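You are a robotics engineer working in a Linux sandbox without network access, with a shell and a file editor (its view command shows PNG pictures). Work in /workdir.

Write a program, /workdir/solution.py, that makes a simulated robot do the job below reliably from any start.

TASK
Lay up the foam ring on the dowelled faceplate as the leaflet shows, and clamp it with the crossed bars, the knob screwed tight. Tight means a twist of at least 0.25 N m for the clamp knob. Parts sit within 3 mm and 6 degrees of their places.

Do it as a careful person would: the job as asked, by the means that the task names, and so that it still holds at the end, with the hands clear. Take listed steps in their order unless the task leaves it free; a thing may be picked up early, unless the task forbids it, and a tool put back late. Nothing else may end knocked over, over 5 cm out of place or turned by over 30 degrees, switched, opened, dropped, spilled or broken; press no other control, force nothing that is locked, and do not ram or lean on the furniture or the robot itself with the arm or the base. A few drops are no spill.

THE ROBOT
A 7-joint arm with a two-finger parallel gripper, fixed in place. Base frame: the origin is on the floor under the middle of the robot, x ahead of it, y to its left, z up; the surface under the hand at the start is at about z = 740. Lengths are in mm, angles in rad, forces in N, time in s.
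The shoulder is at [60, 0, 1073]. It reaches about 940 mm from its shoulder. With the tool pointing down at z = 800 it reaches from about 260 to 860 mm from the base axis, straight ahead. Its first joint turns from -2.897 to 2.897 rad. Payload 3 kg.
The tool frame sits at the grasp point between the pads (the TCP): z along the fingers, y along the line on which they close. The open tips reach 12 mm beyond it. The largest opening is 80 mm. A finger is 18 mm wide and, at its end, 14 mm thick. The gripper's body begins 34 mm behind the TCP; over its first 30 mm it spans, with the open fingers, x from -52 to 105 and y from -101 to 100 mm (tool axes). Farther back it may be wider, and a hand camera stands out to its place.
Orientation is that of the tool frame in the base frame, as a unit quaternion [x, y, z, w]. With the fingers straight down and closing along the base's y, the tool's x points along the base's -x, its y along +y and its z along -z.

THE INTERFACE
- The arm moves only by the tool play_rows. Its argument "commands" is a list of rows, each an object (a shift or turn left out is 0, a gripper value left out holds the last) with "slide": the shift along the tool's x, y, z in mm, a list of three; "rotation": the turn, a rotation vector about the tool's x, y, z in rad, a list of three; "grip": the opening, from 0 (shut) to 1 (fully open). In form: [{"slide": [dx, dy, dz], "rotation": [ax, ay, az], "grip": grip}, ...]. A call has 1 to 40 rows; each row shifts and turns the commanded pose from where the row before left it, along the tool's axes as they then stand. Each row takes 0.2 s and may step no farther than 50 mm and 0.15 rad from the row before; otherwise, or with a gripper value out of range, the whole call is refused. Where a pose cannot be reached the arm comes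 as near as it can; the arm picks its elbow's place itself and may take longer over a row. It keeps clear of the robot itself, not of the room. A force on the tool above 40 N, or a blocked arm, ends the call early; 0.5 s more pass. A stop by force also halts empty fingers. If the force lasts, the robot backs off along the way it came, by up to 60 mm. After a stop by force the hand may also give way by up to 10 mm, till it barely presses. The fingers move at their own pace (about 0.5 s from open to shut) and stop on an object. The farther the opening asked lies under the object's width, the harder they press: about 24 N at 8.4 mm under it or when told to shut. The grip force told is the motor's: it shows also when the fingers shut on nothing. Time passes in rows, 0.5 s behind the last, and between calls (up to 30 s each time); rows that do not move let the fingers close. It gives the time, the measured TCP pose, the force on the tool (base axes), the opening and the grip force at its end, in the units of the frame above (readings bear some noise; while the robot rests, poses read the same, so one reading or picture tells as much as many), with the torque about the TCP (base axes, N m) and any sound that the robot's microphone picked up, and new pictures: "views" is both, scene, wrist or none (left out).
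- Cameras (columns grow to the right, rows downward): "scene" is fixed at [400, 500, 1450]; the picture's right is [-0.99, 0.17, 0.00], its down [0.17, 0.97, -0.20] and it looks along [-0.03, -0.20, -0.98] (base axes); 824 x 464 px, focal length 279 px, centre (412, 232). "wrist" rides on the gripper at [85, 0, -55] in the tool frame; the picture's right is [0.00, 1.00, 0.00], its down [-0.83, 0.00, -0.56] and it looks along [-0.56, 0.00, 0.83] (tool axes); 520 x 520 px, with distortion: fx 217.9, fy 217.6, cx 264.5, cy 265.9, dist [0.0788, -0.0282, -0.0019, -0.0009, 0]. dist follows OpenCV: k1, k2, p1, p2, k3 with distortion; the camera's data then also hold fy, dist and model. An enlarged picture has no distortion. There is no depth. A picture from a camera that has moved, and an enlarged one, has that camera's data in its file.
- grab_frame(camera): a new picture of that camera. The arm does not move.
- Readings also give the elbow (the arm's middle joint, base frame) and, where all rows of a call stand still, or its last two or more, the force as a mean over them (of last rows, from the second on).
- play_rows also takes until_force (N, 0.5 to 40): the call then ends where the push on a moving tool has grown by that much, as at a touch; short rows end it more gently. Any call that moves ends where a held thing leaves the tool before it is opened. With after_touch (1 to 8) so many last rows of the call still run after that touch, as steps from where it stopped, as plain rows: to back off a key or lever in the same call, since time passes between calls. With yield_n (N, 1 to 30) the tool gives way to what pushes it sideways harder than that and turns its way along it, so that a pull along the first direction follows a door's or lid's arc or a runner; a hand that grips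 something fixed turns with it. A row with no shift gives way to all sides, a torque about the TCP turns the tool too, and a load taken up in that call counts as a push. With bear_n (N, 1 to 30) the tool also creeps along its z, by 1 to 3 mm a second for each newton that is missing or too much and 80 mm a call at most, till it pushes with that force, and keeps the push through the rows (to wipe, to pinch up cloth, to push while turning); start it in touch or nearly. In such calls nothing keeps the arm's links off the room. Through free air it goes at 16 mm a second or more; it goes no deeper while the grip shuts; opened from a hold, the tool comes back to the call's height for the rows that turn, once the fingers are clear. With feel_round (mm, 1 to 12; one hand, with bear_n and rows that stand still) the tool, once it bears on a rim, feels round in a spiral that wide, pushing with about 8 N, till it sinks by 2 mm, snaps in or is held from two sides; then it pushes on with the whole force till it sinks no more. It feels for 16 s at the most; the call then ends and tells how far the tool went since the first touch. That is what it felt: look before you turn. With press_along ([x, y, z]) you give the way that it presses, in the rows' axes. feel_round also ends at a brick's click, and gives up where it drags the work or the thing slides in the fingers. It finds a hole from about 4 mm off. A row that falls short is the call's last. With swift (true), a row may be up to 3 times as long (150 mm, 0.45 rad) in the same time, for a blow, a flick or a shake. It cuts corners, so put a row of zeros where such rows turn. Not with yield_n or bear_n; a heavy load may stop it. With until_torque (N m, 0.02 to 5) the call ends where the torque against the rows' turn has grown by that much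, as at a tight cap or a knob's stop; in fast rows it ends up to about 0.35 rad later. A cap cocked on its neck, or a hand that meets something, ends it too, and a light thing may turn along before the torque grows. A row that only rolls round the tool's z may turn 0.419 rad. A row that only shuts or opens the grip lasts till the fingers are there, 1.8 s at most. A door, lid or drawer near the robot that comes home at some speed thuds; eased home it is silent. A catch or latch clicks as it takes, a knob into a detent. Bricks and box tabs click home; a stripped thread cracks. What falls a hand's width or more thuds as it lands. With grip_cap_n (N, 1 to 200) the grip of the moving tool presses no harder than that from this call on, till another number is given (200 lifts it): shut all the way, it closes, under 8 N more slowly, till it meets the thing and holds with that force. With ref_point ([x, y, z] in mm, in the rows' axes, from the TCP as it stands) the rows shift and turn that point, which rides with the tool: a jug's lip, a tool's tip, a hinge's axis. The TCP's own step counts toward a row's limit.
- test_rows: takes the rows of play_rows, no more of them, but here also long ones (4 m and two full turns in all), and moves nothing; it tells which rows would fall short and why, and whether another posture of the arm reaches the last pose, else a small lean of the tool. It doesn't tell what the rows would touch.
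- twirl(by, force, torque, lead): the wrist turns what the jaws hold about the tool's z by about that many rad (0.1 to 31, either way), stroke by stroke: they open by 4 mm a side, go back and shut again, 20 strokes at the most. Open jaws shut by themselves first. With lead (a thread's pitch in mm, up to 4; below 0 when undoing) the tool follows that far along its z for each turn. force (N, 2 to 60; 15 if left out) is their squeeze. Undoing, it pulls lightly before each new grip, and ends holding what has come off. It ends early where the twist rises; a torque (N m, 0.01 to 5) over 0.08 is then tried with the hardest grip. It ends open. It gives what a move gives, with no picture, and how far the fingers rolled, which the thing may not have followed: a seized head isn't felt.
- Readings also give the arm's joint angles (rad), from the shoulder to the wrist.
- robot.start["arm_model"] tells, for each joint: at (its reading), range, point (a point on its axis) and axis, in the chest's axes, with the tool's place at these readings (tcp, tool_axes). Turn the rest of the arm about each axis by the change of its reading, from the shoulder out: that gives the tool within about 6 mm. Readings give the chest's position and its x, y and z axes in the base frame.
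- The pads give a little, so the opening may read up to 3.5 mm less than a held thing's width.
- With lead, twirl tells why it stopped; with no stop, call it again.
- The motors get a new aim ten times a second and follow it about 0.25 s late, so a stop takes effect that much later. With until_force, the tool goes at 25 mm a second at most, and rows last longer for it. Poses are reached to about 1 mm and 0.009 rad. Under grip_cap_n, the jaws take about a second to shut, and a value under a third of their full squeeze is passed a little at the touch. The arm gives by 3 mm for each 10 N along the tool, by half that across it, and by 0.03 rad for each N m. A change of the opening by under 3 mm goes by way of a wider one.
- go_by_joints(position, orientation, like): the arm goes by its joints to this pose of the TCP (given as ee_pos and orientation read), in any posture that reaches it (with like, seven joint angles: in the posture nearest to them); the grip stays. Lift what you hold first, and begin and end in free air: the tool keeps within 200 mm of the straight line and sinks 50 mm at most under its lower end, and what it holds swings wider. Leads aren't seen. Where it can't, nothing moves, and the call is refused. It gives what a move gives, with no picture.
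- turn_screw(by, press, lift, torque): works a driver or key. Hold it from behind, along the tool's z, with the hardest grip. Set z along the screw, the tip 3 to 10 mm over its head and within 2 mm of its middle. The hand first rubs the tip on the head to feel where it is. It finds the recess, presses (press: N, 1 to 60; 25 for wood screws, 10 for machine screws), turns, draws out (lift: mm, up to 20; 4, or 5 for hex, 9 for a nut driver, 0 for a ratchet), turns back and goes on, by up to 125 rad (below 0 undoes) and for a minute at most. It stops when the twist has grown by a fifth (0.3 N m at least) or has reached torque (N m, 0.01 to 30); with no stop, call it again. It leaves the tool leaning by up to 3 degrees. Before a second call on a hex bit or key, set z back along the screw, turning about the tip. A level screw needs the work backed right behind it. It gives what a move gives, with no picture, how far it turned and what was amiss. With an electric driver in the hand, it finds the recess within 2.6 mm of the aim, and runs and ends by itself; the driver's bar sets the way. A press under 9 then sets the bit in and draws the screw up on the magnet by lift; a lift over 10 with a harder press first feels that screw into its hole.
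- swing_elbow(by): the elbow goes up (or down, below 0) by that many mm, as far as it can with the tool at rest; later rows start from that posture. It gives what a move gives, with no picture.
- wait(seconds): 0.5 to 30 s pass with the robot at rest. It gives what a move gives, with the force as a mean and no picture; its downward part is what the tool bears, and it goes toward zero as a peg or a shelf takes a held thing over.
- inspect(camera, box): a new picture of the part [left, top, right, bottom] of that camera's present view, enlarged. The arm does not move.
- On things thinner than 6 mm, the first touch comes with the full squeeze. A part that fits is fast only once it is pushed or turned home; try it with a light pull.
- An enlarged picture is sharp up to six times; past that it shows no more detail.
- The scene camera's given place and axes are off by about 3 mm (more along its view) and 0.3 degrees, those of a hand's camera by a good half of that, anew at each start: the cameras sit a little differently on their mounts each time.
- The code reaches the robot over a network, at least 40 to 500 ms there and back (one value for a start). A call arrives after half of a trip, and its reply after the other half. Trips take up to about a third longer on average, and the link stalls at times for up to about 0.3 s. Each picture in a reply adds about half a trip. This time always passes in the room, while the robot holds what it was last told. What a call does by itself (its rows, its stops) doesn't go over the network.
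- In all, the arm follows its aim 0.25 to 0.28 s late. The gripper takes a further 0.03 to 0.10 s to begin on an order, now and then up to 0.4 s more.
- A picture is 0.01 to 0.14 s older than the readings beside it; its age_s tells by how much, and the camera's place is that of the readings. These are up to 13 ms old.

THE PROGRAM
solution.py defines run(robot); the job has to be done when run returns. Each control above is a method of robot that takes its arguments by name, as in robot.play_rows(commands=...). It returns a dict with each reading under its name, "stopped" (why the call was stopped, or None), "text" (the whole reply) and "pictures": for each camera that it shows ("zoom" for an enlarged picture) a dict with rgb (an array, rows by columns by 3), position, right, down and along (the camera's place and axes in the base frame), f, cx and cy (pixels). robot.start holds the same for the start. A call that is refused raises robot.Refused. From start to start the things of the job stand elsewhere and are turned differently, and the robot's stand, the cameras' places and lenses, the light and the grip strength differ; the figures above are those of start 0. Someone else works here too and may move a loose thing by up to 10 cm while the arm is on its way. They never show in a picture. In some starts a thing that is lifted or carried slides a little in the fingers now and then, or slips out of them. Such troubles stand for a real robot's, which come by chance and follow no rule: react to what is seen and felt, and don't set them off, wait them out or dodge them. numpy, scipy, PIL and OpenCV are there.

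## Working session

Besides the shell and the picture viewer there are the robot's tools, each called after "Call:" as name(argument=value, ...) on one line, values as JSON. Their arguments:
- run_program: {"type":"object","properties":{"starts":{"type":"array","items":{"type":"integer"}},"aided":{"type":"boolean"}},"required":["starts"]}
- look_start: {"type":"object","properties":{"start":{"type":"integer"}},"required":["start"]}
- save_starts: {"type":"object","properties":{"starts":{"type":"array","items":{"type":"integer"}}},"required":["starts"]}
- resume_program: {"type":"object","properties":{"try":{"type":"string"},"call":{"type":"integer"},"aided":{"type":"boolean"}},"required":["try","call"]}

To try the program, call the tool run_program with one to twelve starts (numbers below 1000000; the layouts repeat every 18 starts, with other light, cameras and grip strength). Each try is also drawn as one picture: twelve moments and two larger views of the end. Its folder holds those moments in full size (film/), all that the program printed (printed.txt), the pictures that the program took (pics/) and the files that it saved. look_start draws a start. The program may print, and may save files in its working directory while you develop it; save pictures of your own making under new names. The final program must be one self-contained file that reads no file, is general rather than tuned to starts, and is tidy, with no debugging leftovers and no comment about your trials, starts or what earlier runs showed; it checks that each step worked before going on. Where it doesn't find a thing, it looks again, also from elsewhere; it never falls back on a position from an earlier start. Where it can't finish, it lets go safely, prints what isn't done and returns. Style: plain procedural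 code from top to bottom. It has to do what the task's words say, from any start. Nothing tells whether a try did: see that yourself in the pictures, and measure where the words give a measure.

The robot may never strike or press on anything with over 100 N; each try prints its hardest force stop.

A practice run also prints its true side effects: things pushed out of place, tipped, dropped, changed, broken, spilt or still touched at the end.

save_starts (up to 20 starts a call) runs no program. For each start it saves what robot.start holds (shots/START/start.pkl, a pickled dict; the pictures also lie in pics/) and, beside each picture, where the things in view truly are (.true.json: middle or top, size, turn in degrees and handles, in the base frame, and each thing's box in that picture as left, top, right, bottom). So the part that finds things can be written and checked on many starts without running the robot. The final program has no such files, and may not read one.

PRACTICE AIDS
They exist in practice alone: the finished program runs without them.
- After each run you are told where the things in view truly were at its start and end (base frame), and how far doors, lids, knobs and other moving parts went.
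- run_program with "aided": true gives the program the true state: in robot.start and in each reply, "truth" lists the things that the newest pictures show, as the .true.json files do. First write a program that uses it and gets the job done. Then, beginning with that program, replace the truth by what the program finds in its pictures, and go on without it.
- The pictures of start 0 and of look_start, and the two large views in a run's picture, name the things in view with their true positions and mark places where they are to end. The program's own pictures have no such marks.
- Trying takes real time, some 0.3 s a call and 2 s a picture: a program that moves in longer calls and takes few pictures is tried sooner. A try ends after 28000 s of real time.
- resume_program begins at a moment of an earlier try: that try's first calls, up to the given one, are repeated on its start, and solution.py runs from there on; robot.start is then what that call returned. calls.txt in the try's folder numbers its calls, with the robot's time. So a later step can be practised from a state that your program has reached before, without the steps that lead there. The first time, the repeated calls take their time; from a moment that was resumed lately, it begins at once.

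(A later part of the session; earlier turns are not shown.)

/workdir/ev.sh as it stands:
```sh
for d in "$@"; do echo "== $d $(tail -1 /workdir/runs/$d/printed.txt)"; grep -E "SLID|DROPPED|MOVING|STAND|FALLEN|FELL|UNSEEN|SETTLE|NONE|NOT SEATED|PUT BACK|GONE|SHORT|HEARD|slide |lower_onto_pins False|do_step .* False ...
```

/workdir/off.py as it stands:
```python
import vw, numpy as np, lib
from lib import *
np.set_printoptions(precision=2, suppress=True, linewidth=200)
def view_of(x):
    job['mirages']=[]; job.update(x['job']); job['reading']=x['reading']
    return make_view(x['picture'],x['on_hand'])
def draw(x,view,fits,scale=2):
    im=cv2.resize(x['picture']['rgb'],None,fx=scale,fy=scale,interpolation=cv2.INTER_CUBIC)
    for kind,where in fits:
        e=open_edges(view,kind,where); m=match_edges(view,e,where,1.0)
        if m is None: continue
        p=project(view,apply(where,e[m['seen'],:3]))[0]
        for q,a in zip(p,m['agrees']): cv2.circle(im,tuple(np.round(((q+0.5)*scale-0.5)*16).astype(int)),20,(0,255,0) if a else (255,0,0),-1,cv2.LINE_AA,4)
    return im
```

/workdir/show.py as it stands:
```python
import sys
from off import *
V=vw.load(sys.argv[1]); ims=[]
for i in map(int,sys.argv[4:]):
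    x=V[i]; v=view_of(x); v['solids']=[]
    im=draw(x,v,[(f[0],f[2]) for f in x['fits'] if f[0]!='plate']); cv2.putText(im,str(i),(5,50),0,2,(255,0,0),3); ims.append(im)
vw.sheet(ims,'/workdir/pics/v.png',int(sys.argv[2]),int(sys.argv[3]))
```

Call:
run_program(starts=[117,118,119,120,121,122,123,124,125])

```text
start 117: the program ran to its end; ended at 894 s after 463 calls; force stops 0; side effects: none; picture: runs/038_start117/film.png
truly, at the start (base frame, mm): green foam segment middle [327.0, 391.0, 752.0], turned 53.0 degrees; green foam segment middle [391.0, 578.0, 752.0], turned 43.0 degrees; green foam segment middle [736.0, -31.0, 752.0], turned -145.0 degrees; green foam segment middle [718.0, 251.0, 752.0], turned -136.0 degrees; cream foam segment middle [252.0, 468.0, 752.0], turned 51.0 degrees; cream foam segment middle [375.0, 685.0, 752.0], turned -132.0 degrees; cream foam segment middle [584.0, 139.0, 752.0], turned -136.0 degrees; cream foam segment middle [793.0, 189.0, 752.0], turned -128.0 degrees; pink foam segment middle [92.0, 666.0, 752.0], turned -165.0 degrees; pink foam segment middle [463.0, 517.0, 752.0], turned 57.0 degrees; pink foam segment middle [657.0, 75.0, 752.0], turned -132.0 degrees; pink foam segment middle [870.0, 107.0, 752.0], turned -115.0 degrees; centre prop middle [636.0, 472.0, 777.0], turned -124.0 degrees; plain clamp bar middle [222.0, 636.0, 750.0], turned 42.0 degrees; blue clamp bar middle [920.0, -38.0, 750.0], turned 73.0 degrees; thick washer middle [553.0, 583.0, 745.0], turned 36.0 degrees
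truly, at the end (base frame, mm): green foam segment middle [425.0, 304.0, 774.0], turned 90.0 degrees; green foam segment middle [579.0, 304.0, 774.0], turned -90.0 degrees; green foam segment middle [502.0, 227.0, 774.0], turned 180.0 degrees; green foam segment middle [502.0, 380.0, 774.0], turned 0.0 degrees; cream foam segment middle [450.0, 357.0, 799.0], turned 45.0 degrees; cream foam segment middle [449.0, 250.0, 799.0], turned 135.0 degrees; cream foam segment middle [555.0, 251.0, 799.0], turned -135.0 degrees; cream foam segment middle [555.0, 357.0, 799.0], turned -45.0 degrees; pink foam segment middle [502.0, 377.0, 824.0], turned 0.0 degrees; pink foam segment middle [430.0, 304.0, 824.0], turned 90.0 degrees; pink foam segment middle [502.0, 230.0, 824.0], turned 180.0 degrees; pink foam segment middle [575.0, 304.0, 824.0], turned -90.0 degrees; centre prop middle [502.0, 303.0, 799.0], turned -103.0 degrees; plain clamp bar middle [502.0, 304.0, 847.0], turned 135.0 degrees; blue clamp bar middle [502.0, 303.0, 847.0], turned 45.0 degrees; thick washer middle [502.0, 304.0, 862.0], turned 82.0 degrees
The ring is laid up and clamped tight.
cpu 54 views 96 placed 17

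start 118: the program ran to its end; ended at 785 s after 405 calls; force stops 0; side effects: none; picture: runs/038_start118/film.png
truly, at the start (base frame, mm): green foam segment middle [248.0, 460.0, 752.0], turned 47.0 degrees; green foam segment middle [320.0, 648.0, 752.0], turned 43.0 degrees; green foam segment middle [654.0, 53.0, 752.0], turned -124.0 degrees; green foam segment middle [671.0, 348.0, 752.0], turned 52.0 degrees; cream foam segment middle [158.0, 532.0, 752.0], turned 41.0 degrees; cream foam segment middle [266.0, 714.0, 752.0], turned 43.0 degrees; cream foam segment middle [547.0, 222.0, 752.0], turned -135.0 degrees; cream foam segment middle [742.0, 269.0, 752.0], turned -131.0 degrees; pink foam segment middle [21.0, 606.0, 752.0], turned -49.0 degrees; pink foam segment middle [370.0, 576.0, 752.0], turned 49.0 degrees; pink foam segment middle [571.0, 136.0, 752.0], turned -134.0 degrees; pink foam segment middle [746.0, -45.0, 752.0], turned 62.0 degrees; centre prop middle [413.0, 723.0, 777.0], turned 83.0 degrees; plain clamp bar middle [92.0, 740.0, 750.0], turned 95.0 degrees; blue clamp bar middle [880.0, 138.0, 750.0], turned -5.0 degrees; thick washer middle [534.0, 561.0, 745.0], turned 37.0 degrees
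truly, at the end (base frame, mm): green foam segment middle [354.0, 375.0, 774.0], turned 90.0 degrees; green foam segment middle [508.0, 375.0, 774.0], turned -90.0 degrees; green foam segment middle [431.0, 297.0, 774.0], turned -180.0 degrees; cream foam segment middle [379.0, 321.0, 799.0], turned 135.0 degrees; cream foam segment middle [378.0, 428.0, 799.0], turned 45.0 degrees; cream foam segment middle [485.0, 428.0, 799.0], turned -45.0 degrees; cream foam segment middle [484.0, 322.0, 799.0], turned -135.0 degrees; pink foam segment middle [432.0, 302.0, 824.0], turned -179.0 degrees; pink foam segment middle [359.0, 375.0, 824.0], turned 90.0 degrees; pink foam segment middle [505.0, 375.0, 824.0], turned -90.0 degrees; pink foam segment middle [432.0, 448.0, 824.0], turned 0.0 degrees; centre prop middle [432.0, 375.0, 799.0], turned 172.0 degrees; plain clamp bar middle [432.0, 375.0, 847.0], turned 135.0 degrees; blue clamp bar middle [432.0, 375.0, 847.0], turned -135.0 degrees; thick washer middle [431.0, 375.0, 862.0], turned 82.0 degrees; clamp knob middle [431.0, 375.0, 881.0], turned 32.0 degrees
The ring is laid up and clamped tight.
cpu 35 views 81 placed 17

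start 119: the program ran to its end; ended at 880 s after 412 calls; force stops 0; side effects: none; picture: runs/038_start119/film.png
truly, at the start (base frame, mm): green foam segment middle [561.0, 49.0, 752.0], turned -48.0 degrees; green foam segment middle [754.0, -2.0, 752.0], turned -47.0 degrees; green foam segment middle [181.0, -314.0, 752.0], turned 136.0 degrees; green foam segment middle [458.0, -333.0, 752.0], turned 135.0 degrees; cream foam segment middle [636.0, 128.0, 752.0], turned -42.0 degrees; cream foam segment middle [845.0, 39.0, 752.0], turned -51.0 degrees; cream foam segment middle [317.0, -199.0, 752.0], turned 141.0 degrees; cream foam segment middle [371.0, -385.0, 752.0], turned 134.0 degrees; pink foam segment middle [679.0, 210.0, 752.0], turned -40.0 degrees; pink foam segment middle [699.0, -82.0, 752.0], turned -46.0 degrees; pink foam segment middle [247.0, -259.0, 752.0], turned 138.0 degrees; pink foam segment middle [309.0, -435.0, 752.0], turned 138.0 degrees; centre prop middle [627.0, -197.0, 777.0], turned -17.0 degrees; plain clamp bar middle [892.0, 155.0, 750.0], turned 107.0 degrees; blue clamp bar middle [134.0, -476.0, 750.0], turned 24.0 degrees; thick washer middle [554.0, -318.0, 745.0], turned -137.0 degrees
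truly, at the end (base frame, mm): green foam segment middle [404.0, -113.0, 774.0], turned 90.0 degrees; green foam segment middle [481.0, -36.0, 774.0], turned 0.0 degrees; green foam segment middle [480.0, -190.0, 774.0], turned -180.0 degrees; green foam segment middle [558.0, -112.0, 774.0], turned -90.0 degrees; cream foam segment middle [427.0, -166.0, 799.0], turned 135.0 degrees; cream foam segment middle [534.0, -166.0, 799.0], turned -136.0 degrees; cream foam segment middle [428.0, -60.0, 799.0], turned 45.0 degrees; cream foam segment middle [533.0, -60.0, 799.0], turned -45.0 degrees; pink foam segment middle [408.0, -113.0, 824.0], turned 90.0 degrees; pink foam segment middle [481.0, -40.0, 824.0], turned 0.0 degrees; pink foam segment middle [481.0, -187.0, 824.0], turned 180.0 degrees; pink foam segment middle [554.0, -113.0, 824.0], turned -90.0 degrees; centre prop middle [481.0, -113.0, 799.0], turned -17.0 degrees; plain clamp bar middle [480.0, -114.0, 847.0], turned 45.0 degrees; blue clamp bar middle [481.0, -113.0, 847.0], turned -45.0 degrees; thick washer middle [481.0, -112.0, 862.0], turned -93.0 degrees
The ring is laid up and clamped tight.
cpu 35 views 85 placed 17

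start 120: the program ran to its end; ended at 744 s after 394 calls; force stops 0; side effects: none; picture: runs/038_start120/film.png
truly, at the start (base frame, mm): green foam segment middle [488.0, -336.0, 752.0], turned -91.0 degrees; green foam segment middle [580.0, -532.0, 752.0], turned -88.0 degrees; green foam segment middle [-47.0, -354.0, 752.0], turned 90.0 degrees; green foam segment middle [136.0, -522.0, 752.0], turned 88.0 degrees; cream foam segment middle [593.0, -353.0, 752.0], turned -96.0 degrees; cream foam segment middle [662.0, -535.0, 752.0], turned -92.0 degrees; cream foam segment middle [129.0, -321.0, 752.0], turned 92.0 degrees; cream foam segment middle [40.0, -535.0, 752.0], turned 89.0 degrees; pink foam segment middle [825.0, -405.0, 752.0], turned -86.0 degrees; pink foam segment middle [496.0, -535.0, 752.0], turned -92.0 degrees; pink foam segment middle [41.0, -345.0, 752.0], turned 91.0 degrees; pink foam segment middle [-51.0, -576.0, 752.0], turned -77.0 degrees; centre prop middle [413.0, -650.0, 777.0], turned 174.0 degrees; plain clamp bar middle [743.0, -471.0, 750.0], turned -88.0 degrees; blue clamp bar middle [-200.0, -404.0, 750.0], turned -164.0 degrees; thick washer middle [397.0, -583.0, 745.0], turned 106.0 degrees
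truly, at the end (base frame, mm): green foam segment middle [255.0, -366.0, 774.0], turned 45.0 degrees; green foam segment middle [255.0, -475.0, 774.0], turned 135.0 degrees; green foam segment middle [364.0, -475.0, 774.0], turned -135.0 degrees; green foam segment middle [364.0, -366.0, 774.0], turned -45.0 degrees; cream foam segment middle [385.0, -420.0, 799.0], turned -90.0 degrees; cream foam segment middle [310.0, -345.0, 799.0], turned 0.0 degrees; cream foam segment middle [310.0, -495.0, 799.0], turned -180.0 degrees; cream foam segment middle [234.0, -420.0, 799.0], turned 90.0 degrees; pink foam segment middle [258.0, -472.0, 824.0], turned 135.0 degrees; pink foam segment middle [362.0, -368.0, 824.0], turned -45.0 degrees; pink foam segment middle [362.0, -472.0, 824.0], turned -135.0 degrees; pink foam segment middle [259.0, -369.0, 824.0], turned 45.0 degrees; centre prop middle [310.0, -421.0, 799.0], turned -97.0 degrees; plain clamp bar middle [310.0, -420.0, 847.0], turned 180.0 degrees; blue clamp bar middle [310.0, -419.0, 847.0], turned 90.0 degrees; thick washer middle [311.0, -420.0, 862.0], turned -29.0 degrees
The ring is laid up and clamped tight.
cpu 26 views 79 placed 17

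start 121: the program ran to its end; ended at 904 s after 457 calls; force stops 0; side effects: none; picture: runs/038_start121/film.png
truly, at the start (base frame, mm): green foam segment middle [172.0, 444.0, 752.0], turned 50.0 degrees; green foam segment middle [247.0, 650.0, 752.0], turned 45.0 degrees; green foam segment middle [622.0, 73.0, 752.0], turned -113.0 degrees; green foam segment middle [574.0, 335.0, 752.0], turned -127.0 degrees; cream foam segment middle [42.0, 505.0, 752.0], turned 129.0 degrees; cream foam segment middle [101.0, 628.0, 752.0], turned 43.0 degrees; cream foam segment middle [439.0, 211.0, 752.0], turned -134.0 degrees; cream foam segment middle [681.0, 289.0, 752.0], turned -133.0 degrees; pink foam segment middle [23.0, 785.0, 752.0], turned 47.0 degrees; pink foam segment middle [310.0, 579.0, 752.0], turned 40.0 degrees; pink foam segment middle [489.0, 127.0, 752.0], turned -138.0 degrees; pink foam segment middle [780.0, 221.0, 752.0], turned 50.0 degrees; centre prop middle [336.0, 744.0, 777.0], turned 87.0 degrees; plain clamp bar middle [67.0, 696.0, 750.0], turned 45.0 degrees; blue clamp bar middle [773.0, 25.0, 750.0], turned -152.0 degrees; thick washer middle [432.0, 539.0, 745.0], turned -174.0 degrees
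truly, at the end (base frame, mm): green foam segment middle [283.0, 374.0, 774.0], turned 90.0 degrees; green foam segment middle [361.0, 298.0, 774.0], turned -180.0 degrees; green foam segment middle [361.0, 452.0, 774.0], turned 0.0 degrees; green foam segment middle [438.0, 375.0, 774.0], turned -90.0 degrees; cream foam segment middle [308.0, 428.0, 799.0], turned 45.0 degrees; cream foam segment middle [308.0, 321.0, 799.0], turned 135.0 degrees; cream foam segment middle [413.0, 322.0, 799.0], turned -135.0 degrees; cream foam segment middle [414.0, 427.0, 799.0], turned -45.0 degrees; pink foam segment middle [434.0, 374.0, 824.0], turned -90.0 degrees; pink foam segment middle [287.0, 375.0, 824.0], turned 90.0 degrees; pink foam segment middle [361.0, 448.0, 824.0], turned 0.0 degrees; pink foam segment middle [361.0, 301.0, 824.0], turned -180.0 degrees; centre prop middle [360.0, 375.0, 799.0], turned 132.0 degrees; plain clamp bar middle [361.0, 374.0, 847.0], turned 135.0 degrees; blue clamp bar middle [362.0, 375.0, 847.0], turned -135.0 degrees; thick washer middle [361.0, 374.0, 862.0], turned 50.0 degrees
The ring is laid up and clamped tight.
cpu 67 views 91 placed 17

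start 122: the program ran to its end; ended at 852 s after 433 calls; force stops 0; side effects: none; picture: runs/038_start122/film.png
truly, at the start (base frame, mm): green foam segment middle [332.0, 441.0, 752.0], turned 8.0 degrees; green foam segment middle [635.0, 586.0, 752.0], turned 14.0 degrees; green foam segment middle [372.0, -192.0, 752.0], turned 172.0 degrees; green foam segment middle [523.0, 77.0, 752.0], turned -179.0 degrees; cream foam segment middle [349.0, 541.0, 752.0], turned 2.0 degrees; cream foam segment middle [442.0, 790.0, 752.0], turned 11.0 degrees; cream foam segment middle [346.0, 71.0, 752.0], turned -167.0 degrees; cream foam segment middle [535.0, -10.0, 752.0], turned 179.0 degrees; pink foam segment middle [346.0, 625.0, 752.0], turned 4.0 degrees; pink foam segment middle [545.0, 476.0, 752.0], turned -9.0 degrees; pink foam segment middle [357.0, -31.0, 752.0], turned -172.0 degrees; pink foam segment middle [598.0, -104.0, 752.0], turned 169.0 degrees; centre prop middle [674.0, 1.0, 777.0], turned 117.0 degrees; plain clamp bar middle [474.0, 694.0, 750.0], turned -1.0 degrees; blue clamp bar middle [598.0, -241.0, 750.0], turned -148.0 degrees; thick washer middle [602.0, 201.0, 745.0], turned -126.0 degrees
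truly, at the end (base frame, mm): green foam segment middle [366.0, 205.0, 774.0], turned 135.0 degrees; green foam segment middle [366.0, 315.0, 774.0], turned 45.0 degrees; green foam segment middle [474.0, 314.0, 774.0], turned -45.0 degrees; green foam segment middle [474.0, 205.0, 774.0], turned -135.0 degrees; cream foam segment middle [420.0, 335.0, 799.0], turned 0.0 degrees; cream foam segment middle [420.0, 185.0, 799.0], turned 180.0 degrees; cream foam segment middle [495.0, 260.0, 799.0], turned -90.0 degrees; cream foam segment middle [345.0, 259.0, 799.0], turned 90.0 degrees; pink foam segment middle [368.0, 311.0, 824.0], turned 45.0 degrees; pink foam segment middle [368.0, 208.0, 824.0], turned 135.0 degrees; pink foam segment middle [472.0, 312.0, 824.0], turned -45.0 degrees; pink foam segment middle [472.0, 208.0, 824.0], turned -135.0 degrees; centre prop middle [419.0, 260.0, 799.0], turned -155.0 degrees; plain clamp bar middle [420.0, 260.0, 847.0], turned -90.0 degrees; blue clamp bar middle [420.0, 260.0, 847.0], turned 180.0 degrees; thick washer middle [420.0, 259.0, 862.0], turned -170.0 degrees
The ring is laid up and clamped tight.
cpu 40 views 85 placed 17

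start 123: the program ran to its end; ended at 1157 s after 537 calls; force stops 1, the hardest at 40 N; side effects: none; picture: runs/038_start123/film.png
truly, at the start (base frame, mm): green foam segment middle [326.0, 438.0, 752.0], turned 3.0 degrees; green foam segment middle [544.0, 527.0, 752.0], turned -4.0 degrees; green foam segment middle [377.0, -173.0, 752.0], turned 85.0 degrees; green foam segment middle [536.0, 84.0, 752.0], turned -178.0 degrees; cream foam segment middle [356.0, 539.0, 752.0], turned 4.0 degrees; cream foam segment middle [597.0, 631.0, 752.0], turned -17.0 degrees; cream foam segment middle [359.0, 79.0, 752.0], turned 169.0 degrees; cream foam segment middle [537.0, -19.0, 752.0], turned 179.0 degrees; pink foam segment middle [333.0, 631.0, 752.0], turned 3.0 degrees; pink foam segment middle [520.0, 443.0, 752.0], turned 1.0 degrees; pink foam segment middle [325.0, -22.0, 752.0], turned 175.0 degrees; pink foam segment middle [591.0, -104.0, 752.0], turned -172.0 degrees; centre prop middle [586.0, 349.0, 777.0], turned -179.0 degrees; plain clamp bar middle [393.0, 702.0, 750.0], turned -179.0 degrees; blue clamp bar middle [485.0, -257.0, 750.0], turned 67.0 degrees; thick washer middle [616.0, 291.0, 745.0], turned -129.0 degrees
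truly, at the end (base frame, mm): green foam segment middle [364.0, 206.0, 774.0], turned 135.0 degrees; green foam segment middle [474.0, 314.0, 774.0], turned -45.0 degrees; green foam segment middle [365.0, 314.0, 774.0], turned 45.0 degrees; green foam segment middle [474.0, 205.0, 774.0], turned -135.0 degrees; cream foam segment middle [420.0, 335.0, 799.0], turned 0.0 degrees; cream foam segment middle [495.0, 259.0, 799.0], turned -90.0 degrees; cream foam segment middle [419.0, 184.0, 799.0], turned 180.0 degrees; cream foam segment middle [344.0, 259.0, 799.0], turned 89.0 degrees; pink foam segment middle [368.0, 311.0, 824.0], turned 45.0 degrees; pink foam segment middle [367.0, 207.0, 824.0], turned 135.0 degrees; pink foam segment middle [471.0, 208.0, 824.0], turned -135.0 degrees; pink foam segment middle [471.0, 311.0, 824.0], turned -45.0 degrees; centre prop middle [419.0, 259.0, 799.0], turned 141.0 degrees; plain clamp bar middle [420.0, 259.0, 847.0], turned 90.0 degrees; blue clamp bar middle [420.0, 259.0, 847.0], turned 0.0 degrees; thick washer middle [419.0, 259.0, 862.0], turned 96.0 degrees
The ring is laid up and clamped tight.
cpu 134 views 111 placed 17

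start 124: the program ran to its end; ended at 1249 s after 483 calls; force stops 0; side effects: none; picture: runs/038_start124/film.png
truly, at the start (base frame, mm): green foam segment middle [615.0, 150.0, 752.0], turned -47.0 degrees; green foam segment middle [814.0, 66.0, 752.0], turned -44.0 degrees; green foam segment middle [246.0, -245.0, 752.0], turned 134.0 degrees; green foam segment middle [505.0, -258.0, 752.0], turned 138.0 degrees; cream foam segment middle [693.0, 198.0, 752.0], turned -43.0 degrees; cream foam segment middle [886.0, 125.0, 752.0], turned -45.0 degrees; cream foam segment middle [385.0, -129.0, 752.0], turned 145.0 degrees; cream foam segment middle [426.0, -309.0, 752.0], turned 131.0 degrees; pink foam segment middle [746.0, 258.0, 752.0], turned -47.0 degrees; pink foam segment middle [778.0, -22.0, 752.0], turned -52.0 degrees; pink foam segment middle [313.0, -182.0, 752.0], turned 136.0 degrees; pink foam segment middle [397.0, -458.0, 752.0], turned 113.0 degrees; centre prop middle [724.0, -97.0, 777.0], turned -138.0 degrees; plain clamp bar middle [903.0, 243.0, 750.0], turned -64.0 degrees; blue clamp bar middle [162.0, -350.0, 750.0], turned -90.0 degrees; thick washer middle [636.0, -176.0, 745.0], turned 134.0 degrees
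truly, at the end (base frame, mm): green foam segment middle [474.0, -42.0, 774.0], turned 90.0 degrees; green foam segment middle [551.0, 35.0, 774.0], turned 0.0 degrees; green foam segment middle [552.0, -119.0, 774.0], turned -180.0 degrees; green foam segment middle [629.0, -42.0, 774.0], turned -90.0 degrees; cream foam segment middle [605.0, -96.0, 799.0], turned -136.0 degrees; cream foam segment middle [498.0, 11.0, 799.0], turned 45.0 degrees; cream foam segment middle [605.0, 11.0, 799.0], turned -46.0 degrees; cream foam segment middle [498.0, -96.0, 799.0], turned 135.0 degrees; pink foam segment middle [551.0, 31.0, 824.0], turned 0.0 degrees; pink foam segment middle [624.0, -43.0, 824.0], turned -90.0 degrees; pink foam segment middle [478.0, -43.0, 824.0], turned 90.0 degrees; pink foam segment middle [552.0, -115.0, 824.0], turned -180.0 degrees; centre prop middle [551.0, -42.0, 799.0], turned -140.0 degrees; plain clamp bar middle [551.0, -42.0, 847.0], turned -135.0 degrees; blue clamp bar middle [552.0, -42.0, 847.0], turned 135.0 degrees; thick washer middle [551.0, -43.0, 862.0], turned 46.0 degrees
The ring is laid up and clamped tight.
cpu 121 views 107 placed 17

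start 125: the program ran to its end; ended at 888 s after 423 calls; force stops 0; side effects: none; picture: runs/038_start125/film.png
truly, at the start (base frame, mm): green foam segment middle [251.0, 367.0, 752.0], turned 46.0 degrees; green foam segment middle [320.0, 578.0, 752.0], turned 43.0 degrees; green foam segment middle [691.0, 4.0, 752.0], turned -150.0 degrees; green foam segment middle [647.0, 251.0, 752.0], turned -136.0 degrees; cream foam segment middle [191.0, 445.0, 752.0], turned 47.0 degrees; cream foam segment middle [282.0, 725.0, 752.0], turned 152.0 degrees; cream foam segment middle [513.0, 134.0, 752.0], turned -140.0 degrees; cream foam segment middle [704.0, 188.0, 752.0], turned -134.0 degrees; pink foam segment middle [134.0, 509.0, 752.0], turned 49.0 degrees; pink foam segment middle [401.0, 507.0, 752.0], turned 44.0 degrees; pink foam segment middle [571.0, 65.0, 752.0], turned -134.0 degrees; pink foam segment middle [800.0, 144.0, 752.0], turned -148.0 degrees; centre prop middle [577.0, 454.0, 777.0], turned -36.0 degrees; plain clamp bar middle [63.0, 661.0, 750.0], turned -66.0 degrees; blue clamp bar middle [804.0, -30.0, 750.0], turned 38.0 degrees; thick washer middle [405.0, 676.0, 745.0], turned -148.0 degrees
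truly, at the end (base frame, mm): green foam segment middle [355.0, 304.0, 774.0], turned 90.0 degrees; green foam segment middle [431.0, 381.0, 774.0], turned 0.0 degrees; green foam segment middle [432.0, 227.0, 774.0], turned -180.0 degrees; green foam segment middle [509.0, 304.0, 774.0], turned -90.0 degrees; cream foam segment middle [378.0, 357.0, 799.0], turned 45.0 degrees; cream foam segment middle [378.0, 251.0, 799.0], turned 135.0 degrees; cream foam segment middle [484.0, 357.0, 799.0], turned -45.0 degrees; cream foam segment middle [485.0, 250.0, 799.0], turned -135.0 degrees; pink foam segment middle [431.0, 377.0, 824.0], turned -1.0 degrees; pink foam segment middle [358.0, 303.0, 824.0], turned 90.0 degrees; pink foam segment middle [504.0, 304.0, 824.0], turned -90.0 degrees; pink foam segment middle [431.0, 231.0, 824.0], turned 180.0 degrees; centre prop middle [431.0, 304.0, 800.0], turned 54.0 degrees; plain clamp bar middle [431.0, 304.0, 847.0], turned -45.0 degrees; blue clamp bar middle [432.0, 304.0, 847.0], turned 45.0 degrees; thick washer middle [432.0, 304.0, 862.0], turned -60.0 degrees
The ring is laid up and clamped tight.
cpu 30 views 81 placed 17
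```

```bash
cd /workdir; N=22 W=190 bash ev.sh $(ls runs | grep ^038); grep -h "twirl" runs/038*/log.txt | cut -c1-330 | tail -12
```

```text
== 038_start117 cpu 54 views 96 placed 17
  30   66.5 follow SHORT z 983.9 err [135.36 165.37   5.9 ] rot [    0.       0.01 -1560.79] F [0.2, -0.6, -0.3] | stopped in row 1: the held thing left the tool; th
  35   72.4 fell_on_pins FELL False
  39   77.6 find_parts FALLEN prop [(array([641.11, 476.75, 815.85]), 0.0, 0.93)]
 238  366.2 fit_held SLID pink shift [-0.53  0.88  5.19] turn [ 0.36 -1.52  2.73] met 0.94
 355  537.0 slide blue [-100.    0.    0.] lean 0.60
 364  563.5 slide blue [-41.57 -17.22   0.  ] lean 0.20
 373  590.2 slide blue [-19.8 -19.8   0. ] lean 0.20
 382  615.7 slide blue [-25.87  10.72   0.  ] lean 0.20
 391  632.8 slide blue [-15.   0.   0.] lean 0.00
== 038_start118 cpu 35 views 81 placed 17
  87  151.6 fit_held SLID green shift [0.45 0.23 3.87] turn [ 0.07 -0.05 -0.06] met 0.98
 108  183.5 fit_held SLID green shift [ 3.22 -0.23  2.84] turn [-0.61 -0.85  3.51] met 0.92
 281  429.5 fit_held SLID pink shift [ 0.2  -0.31  6.88] turn [ 0.05 -0.35  0.37] met 0.97
== 038_start119 cpu 35 views 85 placed 17
 308  513.0 slide plain [-64.67  26.79   0.  ] lean 0.40
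 317  540.0 slide plain [-25.87  10.72   0.  ] lean 0.20
 326  566.3 slide plain [-28.   0.   0.] lean 0.20
== 038_start120 cpu 26 views 79 placed 17
== 038_start121 cpu 67 views 91 placed 17
 100  169.1 follow SHORT z 933.3 err [ 0.85  1.16 -0.09] rot [ 0.56  2.77 -0.  ] F [-0.2, -0.1, -0.9] | stopped in row 4: the held thing left the tool; th
 105  176.5 fell_on_pins FELL False
 109  183.7 find_parts FALLEN green [(array([576.13, 334.6 , 764.43]), 0.0, 0.99), (array([625.74,  69.28, 764.89]), 0.0, 0.89)]
 116  213.4 find_parts FALLEN green [(array([634.91, 342.48, 764.89]), 0.0, 0.9)]
 116  213.4 look_closely GONE green
 234  405.2 fit_held SLID cream shift [ 1.04 -0.75  4.08] turn [-0.   -0.5   0.79] met 1.00
 303  509.8 fit_held SLID pink shift [-8.55 -0.13  0.28] turn [ 0.2  -0.21  6.12] met 0.99
== 038_start122 cpu 40 views 85 placed 17
 220  361.1 find_parts FALLEN pink [(array([ 598.26, -106.17,  765.11]), 0.0, 0.92), (array([381.42, -97.98, 765.11]), 0.0, 0.89)]
 220  361.1 look_closely GONE pink
 336  548.5 fit_held SLID blue shift [-12.86  -0.3    1.63] turn [ 0.75  0.78 -0.11] met 0.89
 359  585.3 fit_held SLID washer shift [-3.06 -0.29  1.17] turn [ 0.59  0.07 -0.  ] met 0.97
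== 038_start123 cpu 134 views 111 placed 17
  30   66.8 follow SHORT z 981.9 err [166.95  86.71   3.7 ] rot [   -0.       0.   -1571.75] F [1.4, 0.5, 0.4] | stopped in row 1: the held thing left the tool; th
  35   73.0 fell_on_pins FELL False
  39   78.9 find_parts FALLEN prop [(array([654.63, 361.82, 757.3 ]), 1.57, 0.78)]
  41   85.6 plan_moving MOVING False
  41   85.6 stand_up STAND UP tilt 1.57 False
  50  107.3 find_parts FALLEN prop [(array([668.82, 436.88, 757.3 ]), 1.57, 0.74)]
  50  107.3 slide prop [-10.61  10.61   0.  ] lean 0.00
  50  107.3 plan_moving MOVING False
  50  107.3 stand_up STAND UP tilt 1.57 False
  59  133.3 find_parts FALLEN prop [(array([676.12, 443.48, 757.49]), 1.5, 0.88)]
  59  133.3 slide prop [-10.61  10.61   0.  ] lean 0.00
  59  133.3 plan_moving MOVING False
  59  133.3 stand_up STAND UP tilt 1.50 False
  61  152.8 slide prop [-19.8  19.8   0. ] lean 0.00
  61  152.8 plan_moving MOVING False
  61  152.8 stand_up STAND UP tilt 1.57 False
  67  172.1 follow SHORT z 785.0 err [ 5.4 -6.1  1. ] rot [-1.94 -2.06  0.  ] F [0.3, -0.3, 0.3] | stopped in row 7: the force on the tool passed its
  71  176.8 find_parts FALLEN prop [(array([670.54, 449.79, 756.89]), 1.53, 0.9)]
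  71  176.8 slide prop [-19.8  19.8   0. ] lean 0.00
  71  176.8 plan_moving MOVING False
  71  176.8 stand_up STAND UP tilt 1.53 False
  73  189.5 slide prop [-13.86   5.74   0.  ] lean 0.00
== 038_start124 cpu 121 views 107 placed 17
 116  243.8 follow SHORT z 811.5 err [   0.28    0.04 -122.71] rot [0.5  6.31 2.61] F [-0.3, 0.1, -0.5] | None
 122  257.0 put_back PUT BACK
 127  267.2 find_parts FALLEN green [(array([ 243.87, -245.94,  765.71]), 0.0, 1.0)]
 139  307.0 fit_held SLID green shift [-1.03  0.67  0.17] turn [-0.45  0.07 -1.95] met 0.85
 194  407.5 seen_on_seat UNSEEN
 328  665.3 slide plain [-92.39 -38.27   0.  ] lean 0.60
 337  696.9 slide plain [-64.67 -26.79   0.  ] lean 0.60
 346  727.8 slide plain [-64.67 -26.79   0.  ] lean 0.40
 355  757.8 slide plain [-45.   0.   0.] lean 0.40
 384  817.6 follow SHORT z 929.9 err [-1.54 -0.18  0.69] rot [-8.49 -5.65  8.49] F [0.3, 0.5, -0.8] | stopped in row 4: the held thing left the tool; th
 389  826.6 fell_on_pins FELL False
 393  835.7 find_parts FALLEN blue [(array([ 173.7 , -343.44,  760.71]), 0.0, 0.8)]
 403  879.1 follow SHORT z 911.7 err [ -0.62   1.   -17.51] rot [-10.17  -3.54  -2.81] F [-0.1, 0.0, 1.2] | stopped in row 4: the held thing left the tool; th
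 408  887.8 fell_on_pins FELL False
 412  896.6 find_parts FALLEN blue [(array([ 173.45, -342.12,  760.71]), 0.0, 0.79)]
 436  971.6 find_parts FALLEN washer [(array([ 634.96, -175.58,  750.71]), 0.0, 0.82)]
 446 1002.4 fit_held SLID washer shift [-0.5  -0.7   5.65] turn [ 0.08 -1.91  0.01] met 0.94
== 038_start125 cpu 30 views 81 placed 17
  80  158.2 fit_held SLID green shift [ 9.66 -0.37  0.15] turn [ 0.02 -0.16 -6.28] met 0.99
 427  740.1 twirl {'by': 25, 'force': 15, 'torque': 0.45, 'lead': 1.5} {'stopped': None, 'ee_pos': [420.1, 259.9, 889.2], 'force': [-0.2, -0.4, -0.3], 'ft_torque': [0.02, 0.0, -0.02], 'opening': 64.5, 'fingers rolled': 15.708, 'strokes': 6} 
 428  808.4 twirl {'by': 25, 'force': 15, 'torque': 0.45, 'lead': 1.5} {'stopped': 'the twist at the wrist rose to the torque asked for', 'ee_pos': [420.3, 260.6, 887.9], 'force': [-0.9, 0.7, -0.1], 'ft_torque': [0.0, -0.02, -0.04], 'opening': 63.9, 'fingers rolled': 4.782, 'strokes': 4} 
 529  926.6 twirl {'by': 25, 'force': 15, 'torque': 0.45, 'lead': 1.5} {'stopped': None, 'ee_pos': [419.6, 261.2, 899.5], 'force': [-0.5, 0.8, 0.2], 'ft_torque': [-0.02, 0.0, -0.04], 'opening': 65.3, 'fingers rolled': 12.13, 'strokes': 7} 
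 530  989.8 twirl {'by': 25, 'force': 15, 'torque': 0.45, 'lead': 1.5} {'stopped': None, 'ee_pos': [419.8, 259.3, 899.4], 'force': [-0.3, -0.1, -0.3], 'ft_torque': [0.01, 0.01, 0.02], 'opening': 64.6, 'fingers rolled': 6.353, 'strokes': 7} 
 531 1051.5 twirl {'by': 25, 'force': 15, 'torque': 0.45, 'lead': 1.5} {'stopped': None, 'ee_pos': [419.5, 258.6, 898.6], 'force': [0.1, 0.6, 0.6], 'ft_torque': [0.01, -0.01, 0.0], 'opening': 64.5, 'fingers rolled': 16.424, 'strokes': 7} 
 532 1121.8 twirl {'by': 25, 'force': 15, 'torque': 0.45, 'lead': 1.5} {'stopped': 'the twist at the wrist rose to the torque asked for', 'ee_pos': [419.2, 259.3, 897.3], 'force': [-0.4, -0.1, 0.6], 'ft_torque': [0.0, 0.02, 0.0], 'opening': 64.5, 'fingers rolled': 5.934, 'strokes': 4} 
 476 1058.5 twirl {'by': 25, 'force': 15, 'torque': 0.45, 'lead': 1.5} {'stopped': None, 'ee_pos': [551.3, -43.0, 894.4], 'force': [0.1, 0.3, 0.3], 'ft_torque': [0.02, -0.01, 0.0], 'opening': 66.3, 'fingers rolled': 18.675, 'strokes': 7} 
 477 1125.8 twirl {'by': 25, 'force': 15, 'torque': 0.45, 'lead': 1.5} {'stopped': None, 'ee_pos': [551.5, -42.8, 891.3], 'force': [0.2, -0.8, -0.3], 'ft_torque': [0.04, 0.02, 0.03], 'opening': 66.2, 'fingers rolled': 15.708, 'strokes': 6} 
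 478 1189.6 twirl {'by': 25, 'force': 15, 'torque': 0.45, 'lead': 1.5} {'stopped': 'the twist at the wrist rose to the torque asked for', 'ee_pos': [551.2, -41.7, 892.9], 'force': [-0.2, -0.2, -0.2], 'ft_torque': [-0.01, 0.04, -0.02], 'opening': 66.4, 'fingers rolled': 8.727, 'strokes': 5} 
 416  703.0 twirl {'by': 25, 'force': 15, 'torque': 0.45, 'lead': 1.5} {'stopped': None, 'ee_pos': [431.3, 304.1, 894.4], 'force': [-0.3, -0.3, 0.6], 'ft_torque': [-0.02, 0.02, -0.01], 'opening': 66.7, 'fingers rolled': 18.151, 'strokes': 7} 
 417  770.3 twirl {'by': 25, 'force': 15, 'torque': 0.45, 'lead': 1.5} {'stopped': None, 'ee_pos': [431.3, 303.9, 890.3], 'force': [-0.2, -0.9, -0.8], 'ft_torque': [-0.01, -0.03, -0.01], 'opening': 66.7, 'fingers rolled': 15.708, 'strokes': 6} 
 418  835.9 twirl {'by': 25, 'force': 15, 'torque': 0.45, 'lead': 1.5} {'stopped': 'the twist at the wrist rose to the torque asked for', 'ee_pos': [431.5, 304.0, 889.5], 'force': [0.3, 0.3, -0.1], 'ft_torque': [-0.04, -0.03, -0.01], 'opening': 66.6, 'fingers rolled': 4.084, 'strokes': 5} 
```

```bash
cd /workdir; sed -n '/ 30   66.8/,/do_step prop/p' runs/038_start123/log.txt | grep -v "fit look_closely" | cut -c1-200 | head -120; tail -14 runs/038_start123/log.txt | cut -c1-200
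```

```text
  30   66.8 follow SHORT z 981.9 err [166.95  86.71   3.7 ] rot [   -0.       0.   -1571.75] F [1.4, 0.5, 0.4] | stopped in row 1: the held thing left the tool; th
  31   67.8 set_grip 42.0 -> 42.5
  35   73.0 VIEW 13 fell_on_pins
  35   73.0 fell_on_pins FELL False
  37   75.8 VIEW 14 look_over
  39   78.9 VIEW 15 look_over
  39   78.9 find_parts FALLEN prop [(array([654.63, 361.82, 757.3 ]), 1.57, 0.78)]
  39   78.9 update_parts missing [] n 17
  41   85.6 VIEW 16 look_over
  41   85.6 update_parts missing [] n 17
  41   85.6 plan_moving MOVING False
  41   85.6 stand_up STAND UP tilt 1.57 False
  43   94.5 VIEW 17 look_closely
  44   98.1 creep True z 792.0 err [0.32 1.21 1.28] rot [ 2.12 -3.93  0.41] F [0.3, 0.1, 0.8]
  45  100.8 creep False z 785.0 err [0.72 1.01 4.28] rot [-0.18  5.99  0.41] F [0.7, -1.0, 0.7]
  50  107.3 VIEW 18 look_over
  50  107.3 find_parts FALLEN prop [(array([668.82, 436.88, 757.3 ]), 1.57, 0.74)]
  50  107.3 update_parts missing [] n 17
  50  107.3 slide prop [-10.61  10.61   0.  ] lean 0.00
  50  107.3 plan_moving MOVING False
  50  107.3 stand_up STAND UP tilt 1.57 False
  52  120.8 VIEW 19 look_closely
  53  124.4 creep True z 790.6 err [-0.23  0.11 -0.12] rot [ 6.06 -1.81  1.1 ] F [0.1, -0.2, 0.4]
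  54  126.9 creep False z 785.0 err [-0.03  0.91  4.28] rot [-2.12  3.93 -4.96] F [-0.6, 0.1, 0.3]
  59  133.3 VIEW 20 look_over
  59  133.3 find_parts FALLEN prop [(array([676.12, 443.48, 757.49]), 1.5, 0.88)]
  59  133.3 update_parts missing [] n 17
  59  133.3 slide prop [-10.61  10.61   0.  ] lean 0.00
  59  133.3 plan_moving MOVING False
  59  133.3 stand_up STAND UP tilt 1.50 False
  61  152.8 VIEW 21 look_closely
  61  152.8 slide prop [-19.8  19.8   0. ] lean 0.00
  61  152.8 plan_moving MOVING False
  61  152.8 stand_up STAND UP tilt 1.57 False
  64  164.4 VIEW 22 look_closely
  65  167.8 creep True z 790.0 err [-0.45 -0.3  -0.67] rot [-0.    0.    0.51] F [0.2, -0.5, -0.1]
  66  170.1 creep False z 785.0 err [-0.45 -0.4   4.33] rot [-0.    0.    0.51] F [0.2, 0.3, 0.0]
  67  172.1 follow SHORT z 785.0 err [ 5.4 -6.1  1. ] rot [-1.94 -2.06  0.  ] F [0.3, -0.3, 0.3] | stopped in row 7: the force on the tool passed its
  71  176.8 VIEW 23 look_over
  71  176.8 find_parts FALLEN prop [(array([670.54, 449.79, 756.89]), 1.53, 0.9)]
  71  176.8 update_parts missing [] n 17
  71  176.8 slide prop [-19.8  19.8   0. ] lean 0.00
  71  176.8 plan_moving MOVING False
  71  176.8 stand_up STAND UP tilt 1.53 False
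  73  189.5 VIEW 24 look_closely
  73  189.5 slide prop [-13.86   5.74   0.  ] lean 0.00
  73  189.5 plan_moving MOVING False
  73  189.5 stand_up STAND UP tilt 1.57 False
  76  197.8 VIEW 25 look_closely
  77  201.1 creep True z 789.7 err [ 0.47  0.76 -0.11] rot [-2.15  3.92  1.3 ] F [0.9, -0.5, -0.2]
  78  203.4 creep False z 784.9 err [ 0.37 -0.24  5.09] rot [-0.07  2.    1.3 ] F [-0.5, -0.6, 0.1]
  83  209.8 VIEW 26 look_over
  83  209.8 find_parts FALLEN prop [(array([616.98, 385.39, 757.3 ]), 1.57, 0.69)]
  83  209.8 update_parts missing [] n 17
  83  209.8 slide prop [-13.86   5.74   0.  ] lean 0.00
  85  221.8 VIEW 27 look_closely
  86  224.6 creep True z 779.5 err [-0.58  0.59  0.2 ] rot [-2.02  1.56  1.9 ] F [0.5, 0.6, 0.1]
  87  226.6 creep True z 759.4 err [-0.08  0.69 -0.9 ] rot [ 8.84 -5.21  2.48] F [-0.1, 0.2, 0.3]
  88  227.7 creep True z 757.4 err [-0.18  0.59  0.1 ] rot [-0.5   2.83  2.13] F [0.0, -0.3, 1.0]
  89  228.7 set_grip 0.0 -> 33.0
  90  228.7 VIEW 28 first_hold
  90  228.7   fit first_hold prop met 0.62 [ 0.   -0.41 -1.54] [ 1.01 -0.   -0.  ] at [616.78 386.93 757.3 ]
  90  228.7 first_hold misjudged [0. 0. 0.]
  90  228.7 pick prop True lean 1.27 turn 0.78 r 687
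  93  240.3 creep True z 811.5 err [0.32 1.5  2.02] rot [-4.22 -1.51  4.24] F [0.0, -0.5, 0.5]
  94  243.5 creep True z 799.8 err [0.02 1.8  2.32] rot [4.49 1.2  4.83] F [0.0, -0.8, 0.8]
  95  244.6 set_grip 42.0 -> 41.8
 100  254.5 VIEW 29 look_over
 100  254.5 update_parts missing [] n 17
 102  260.4 VIEW 30 look_closely
 103  262.4 creep True z 829.7 err [-0.28 -0.15 -0.6 ] rot [ 4.    0.19 -3.4 ] F [-0.1, -0.1, -0.2]
 104  264.4 creep True z 811.5 err [1.12 0.35 0.2 ] rot [-5.99 -0.28 -3.4 ] F [0.4, 0.3, -0.5]
 105  265.7 creep True z 808.9 err [-0.28 -0.85  0.6 ] rot [3.99 0.19 4.59] F [0.1, -0.3, 0.8]
 106  267.2 set_grip 0.0 -> 32.7
 107  267.2 VIEW 31 first_hold
 107  267.2   fit first_hold prop met 0.99 [0.33 0.26 0.  ] [-0.   -0.    0.49] at [ 660.76 -308.06  815.3 ]
 107  267.2   fit fit_held prop met 0.99 [0.   0.05 0.03] [-0.05  0.11  0.32] at [ 660.76 -308.01  815.33]
 107  267.2 first_hold misjudged [-0.    0.05 -0.03]
 107  267.2 pick prop True lean 0.00 turn 0.57 r 675
 110  274.0 VIEW 32 bring_onto_pins
 110  274.0   fit fit_held prop met 0.91 [ 1.55  0.03 -0.24] [-0.44 -0.05  0.44] at [419.03 262.7  984.49]
 110  274.0   fit plate_in_place plate met 0.88 [-0.23 -0.11  0.  ] [ 0.    0.   -0.02] at [419.55 260.69 761.3 ]
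 111  276.1 creep True z 960.4 err [-0.02  0.02 -1.24] rot [-1.73  2.51 -1.22] F [-0.7, -0.4, -0.9]
 112  277.2 creep True z 957.7 err [0.18 0.12 0.06] rot [-1.73  2.51 -1.22] F [0.9, 0.1, -0.5]
 113  278.0 creep True z 955.7 err [-0.12  0.52  0.06] rot [ 1.44 -5.86 -1.23] F [0.3, 0.6, -1.1]
 114  278.9 creep True z 954.6 err [ 0.08  0.12 -0.24] rot [-0.26  1.15 -1.23] F [0.3, -0.3, -0.4]
 115  280.7 creep True z 946.3 err [-0.72  0.22 -0.34] rot [ 1.09  2.62 -1.24] F [0.2, 0.3, -0.4]
 117  291.4 creep True z 852.0 err [-0.72 -0.18 -0.64] rot [-0.15 -1.67 -1.23] F [1.2, 1.1, -0.8]
 117  291.4 lower_onto_pins True entry 952.6 z 852.0 err [-0.72 -0.18 21.86] rot [-0.15 -1.67 -1.23] F [1.2, 1.1, -0.8]
 118  292.4 set_grip 42.0 -> 41.6
 121  294.7 VIEW 33 seen_on_seat
 121  294.7   fit plate_in_place plate met 0.90 [-0.2  -0.08  0.  ] [ 0.    0.   -0.04] at [419.58 260.72 761.3 ]
 121  294.7   fit seen_on_seat prop met 0.82 [-0.48  0.74  1.67] [ 0.35 -0.5  -0.01] at [419.09 260.25 837.97]
 121  294.7 do_step prop True ==========
 524  921.9 creep True z 908.8 err [-0.6   0.17  0.22] rot [-2.19 -1.34  1.02] F [-0.3, 0.3, -0.7]
 525  922.8 creep True z 908.9 err [-0.5   0.07  1.12] rot [-2.19 -1.34  1.02] F [0.1, -0.4, -0.7]
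 526  923.6 creep True z 906.9 err [ 0.7   0.27 -0.28] rot [-2.19 -1.34  1.02] F [0.1, 0.1, -0.8]
 527  924.4 creep True z 907.5 err [-0.2   0.27 -0.28] rot [ 4.33  6.27 -4.6 ] F [-0.3, -0.5, -0.9]
 528  926.6 creep False z 901.7 err [ 0.5  -0.16  8.06] rot [-1.31 -1.51 -0.  ] F [-1.3, 1.4, -1.3]
 529  926.6 twirl {'by': 25, 'force': 15, 'torque': 0.45, 'lead': 1.5} {'stopped': None, 'ee_pos': [419.6, 261.2, 899.5], 'force': [-0.5, 0.8, 0.2], 'ft_torque': [-0.02, 0.0, -0.04], 'opening': 65.3, 
 530  989.8 twirl {'by': 25, 'force': 15, 'torque': 0.45, 'lead': 1.5} {'stopped': None, 'ee_pos': [419.8, 259.3, 899.4], 'force': [-0.3, -0.1, -0.3], 'ft_torque': [0.01, 0.01, 0.02], 'opening': 64.6,
 531 1051.5 twirl {'by': 25, 'force': 15, 'torque': 0.45, 'lead': 1.5} {'stopped': None, 'ee_pos': [419.5, 258.6, 898.6], 'force': [0.1, 0.6, 0.6], 'ft_torque': [0.01, -0.01, 0.0], 'opening': 64.5, 'f
 532 1121.8 twirl {'by': 25, 'force': 15, 'torque': 0.45, 'lead': 1.5} {'stopped': 'the twist at the wrist rose to the torque asked for', 'ee_pos': [419.2, 259.3, 897.3], 'force': [-0.4, -0.1, 0.6], '
 533 1153.5 set_grip 52.0 -> 52.3
 536 1155.8 VIEW 110 seen_on_seat
 536 1155.8   fit plate_in_place plate met 0.74 [-0.49 -0.62  0.  ] [ 0.    0.   -0.16] at [419.28 260.18 761.3 ]
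 536 1155.8   fit seen_on_seat knob met 0.77 [-1.22  0.31 -0.45] [ 0.05 -0.08 -0.  ] at [419.64 259.54 893.85]
 536 1155.8 do_step knob True ==========
```

View /workdir/runs/038_start123/film.png

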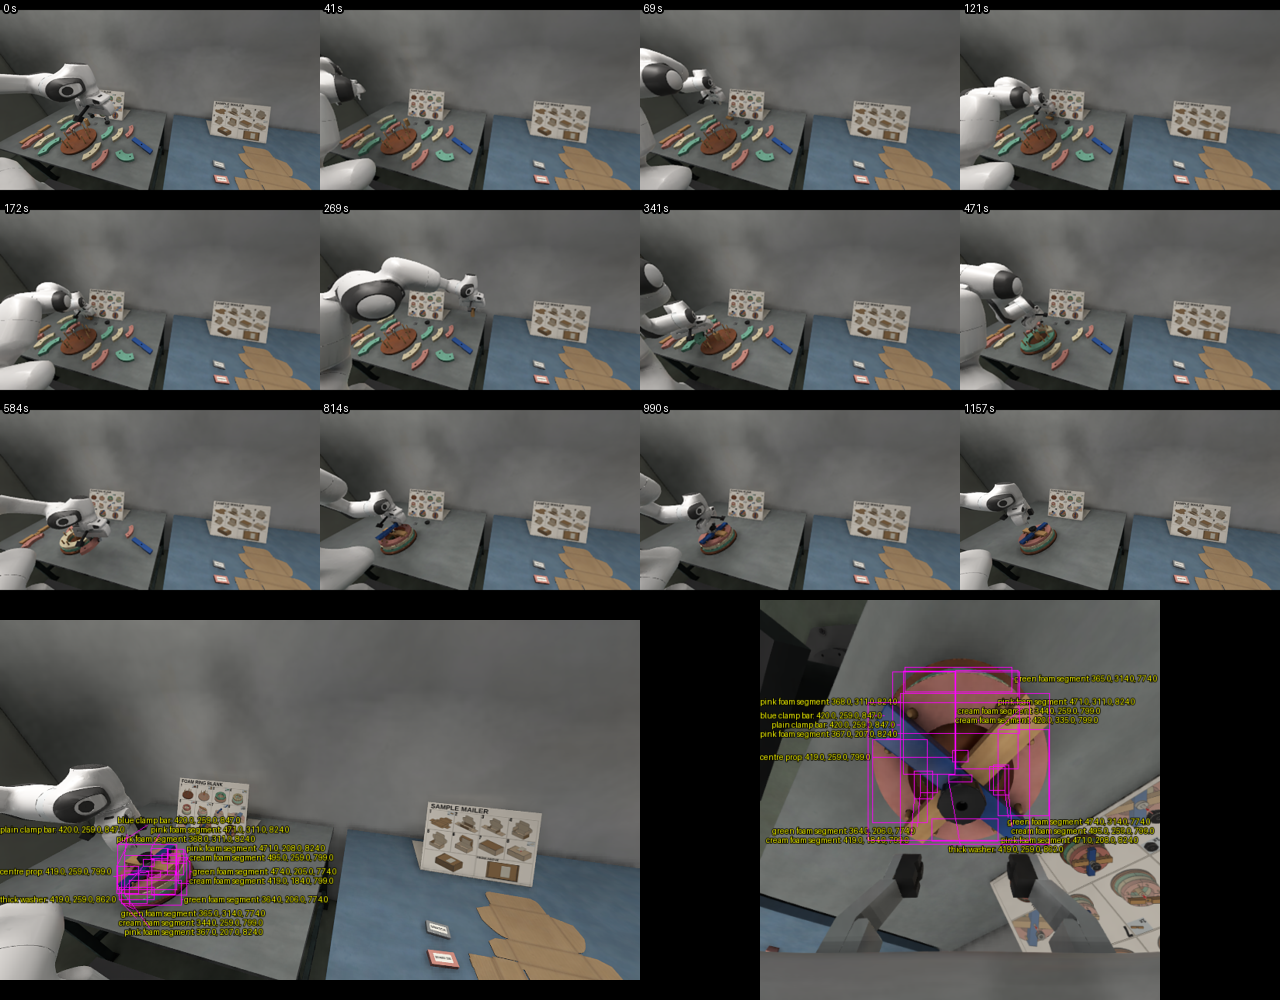

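```bash
cd /workdir; python3 show.py 038_start123 4 390 15 17 18 20 22 23 25 26
```

```text
(no output)
```

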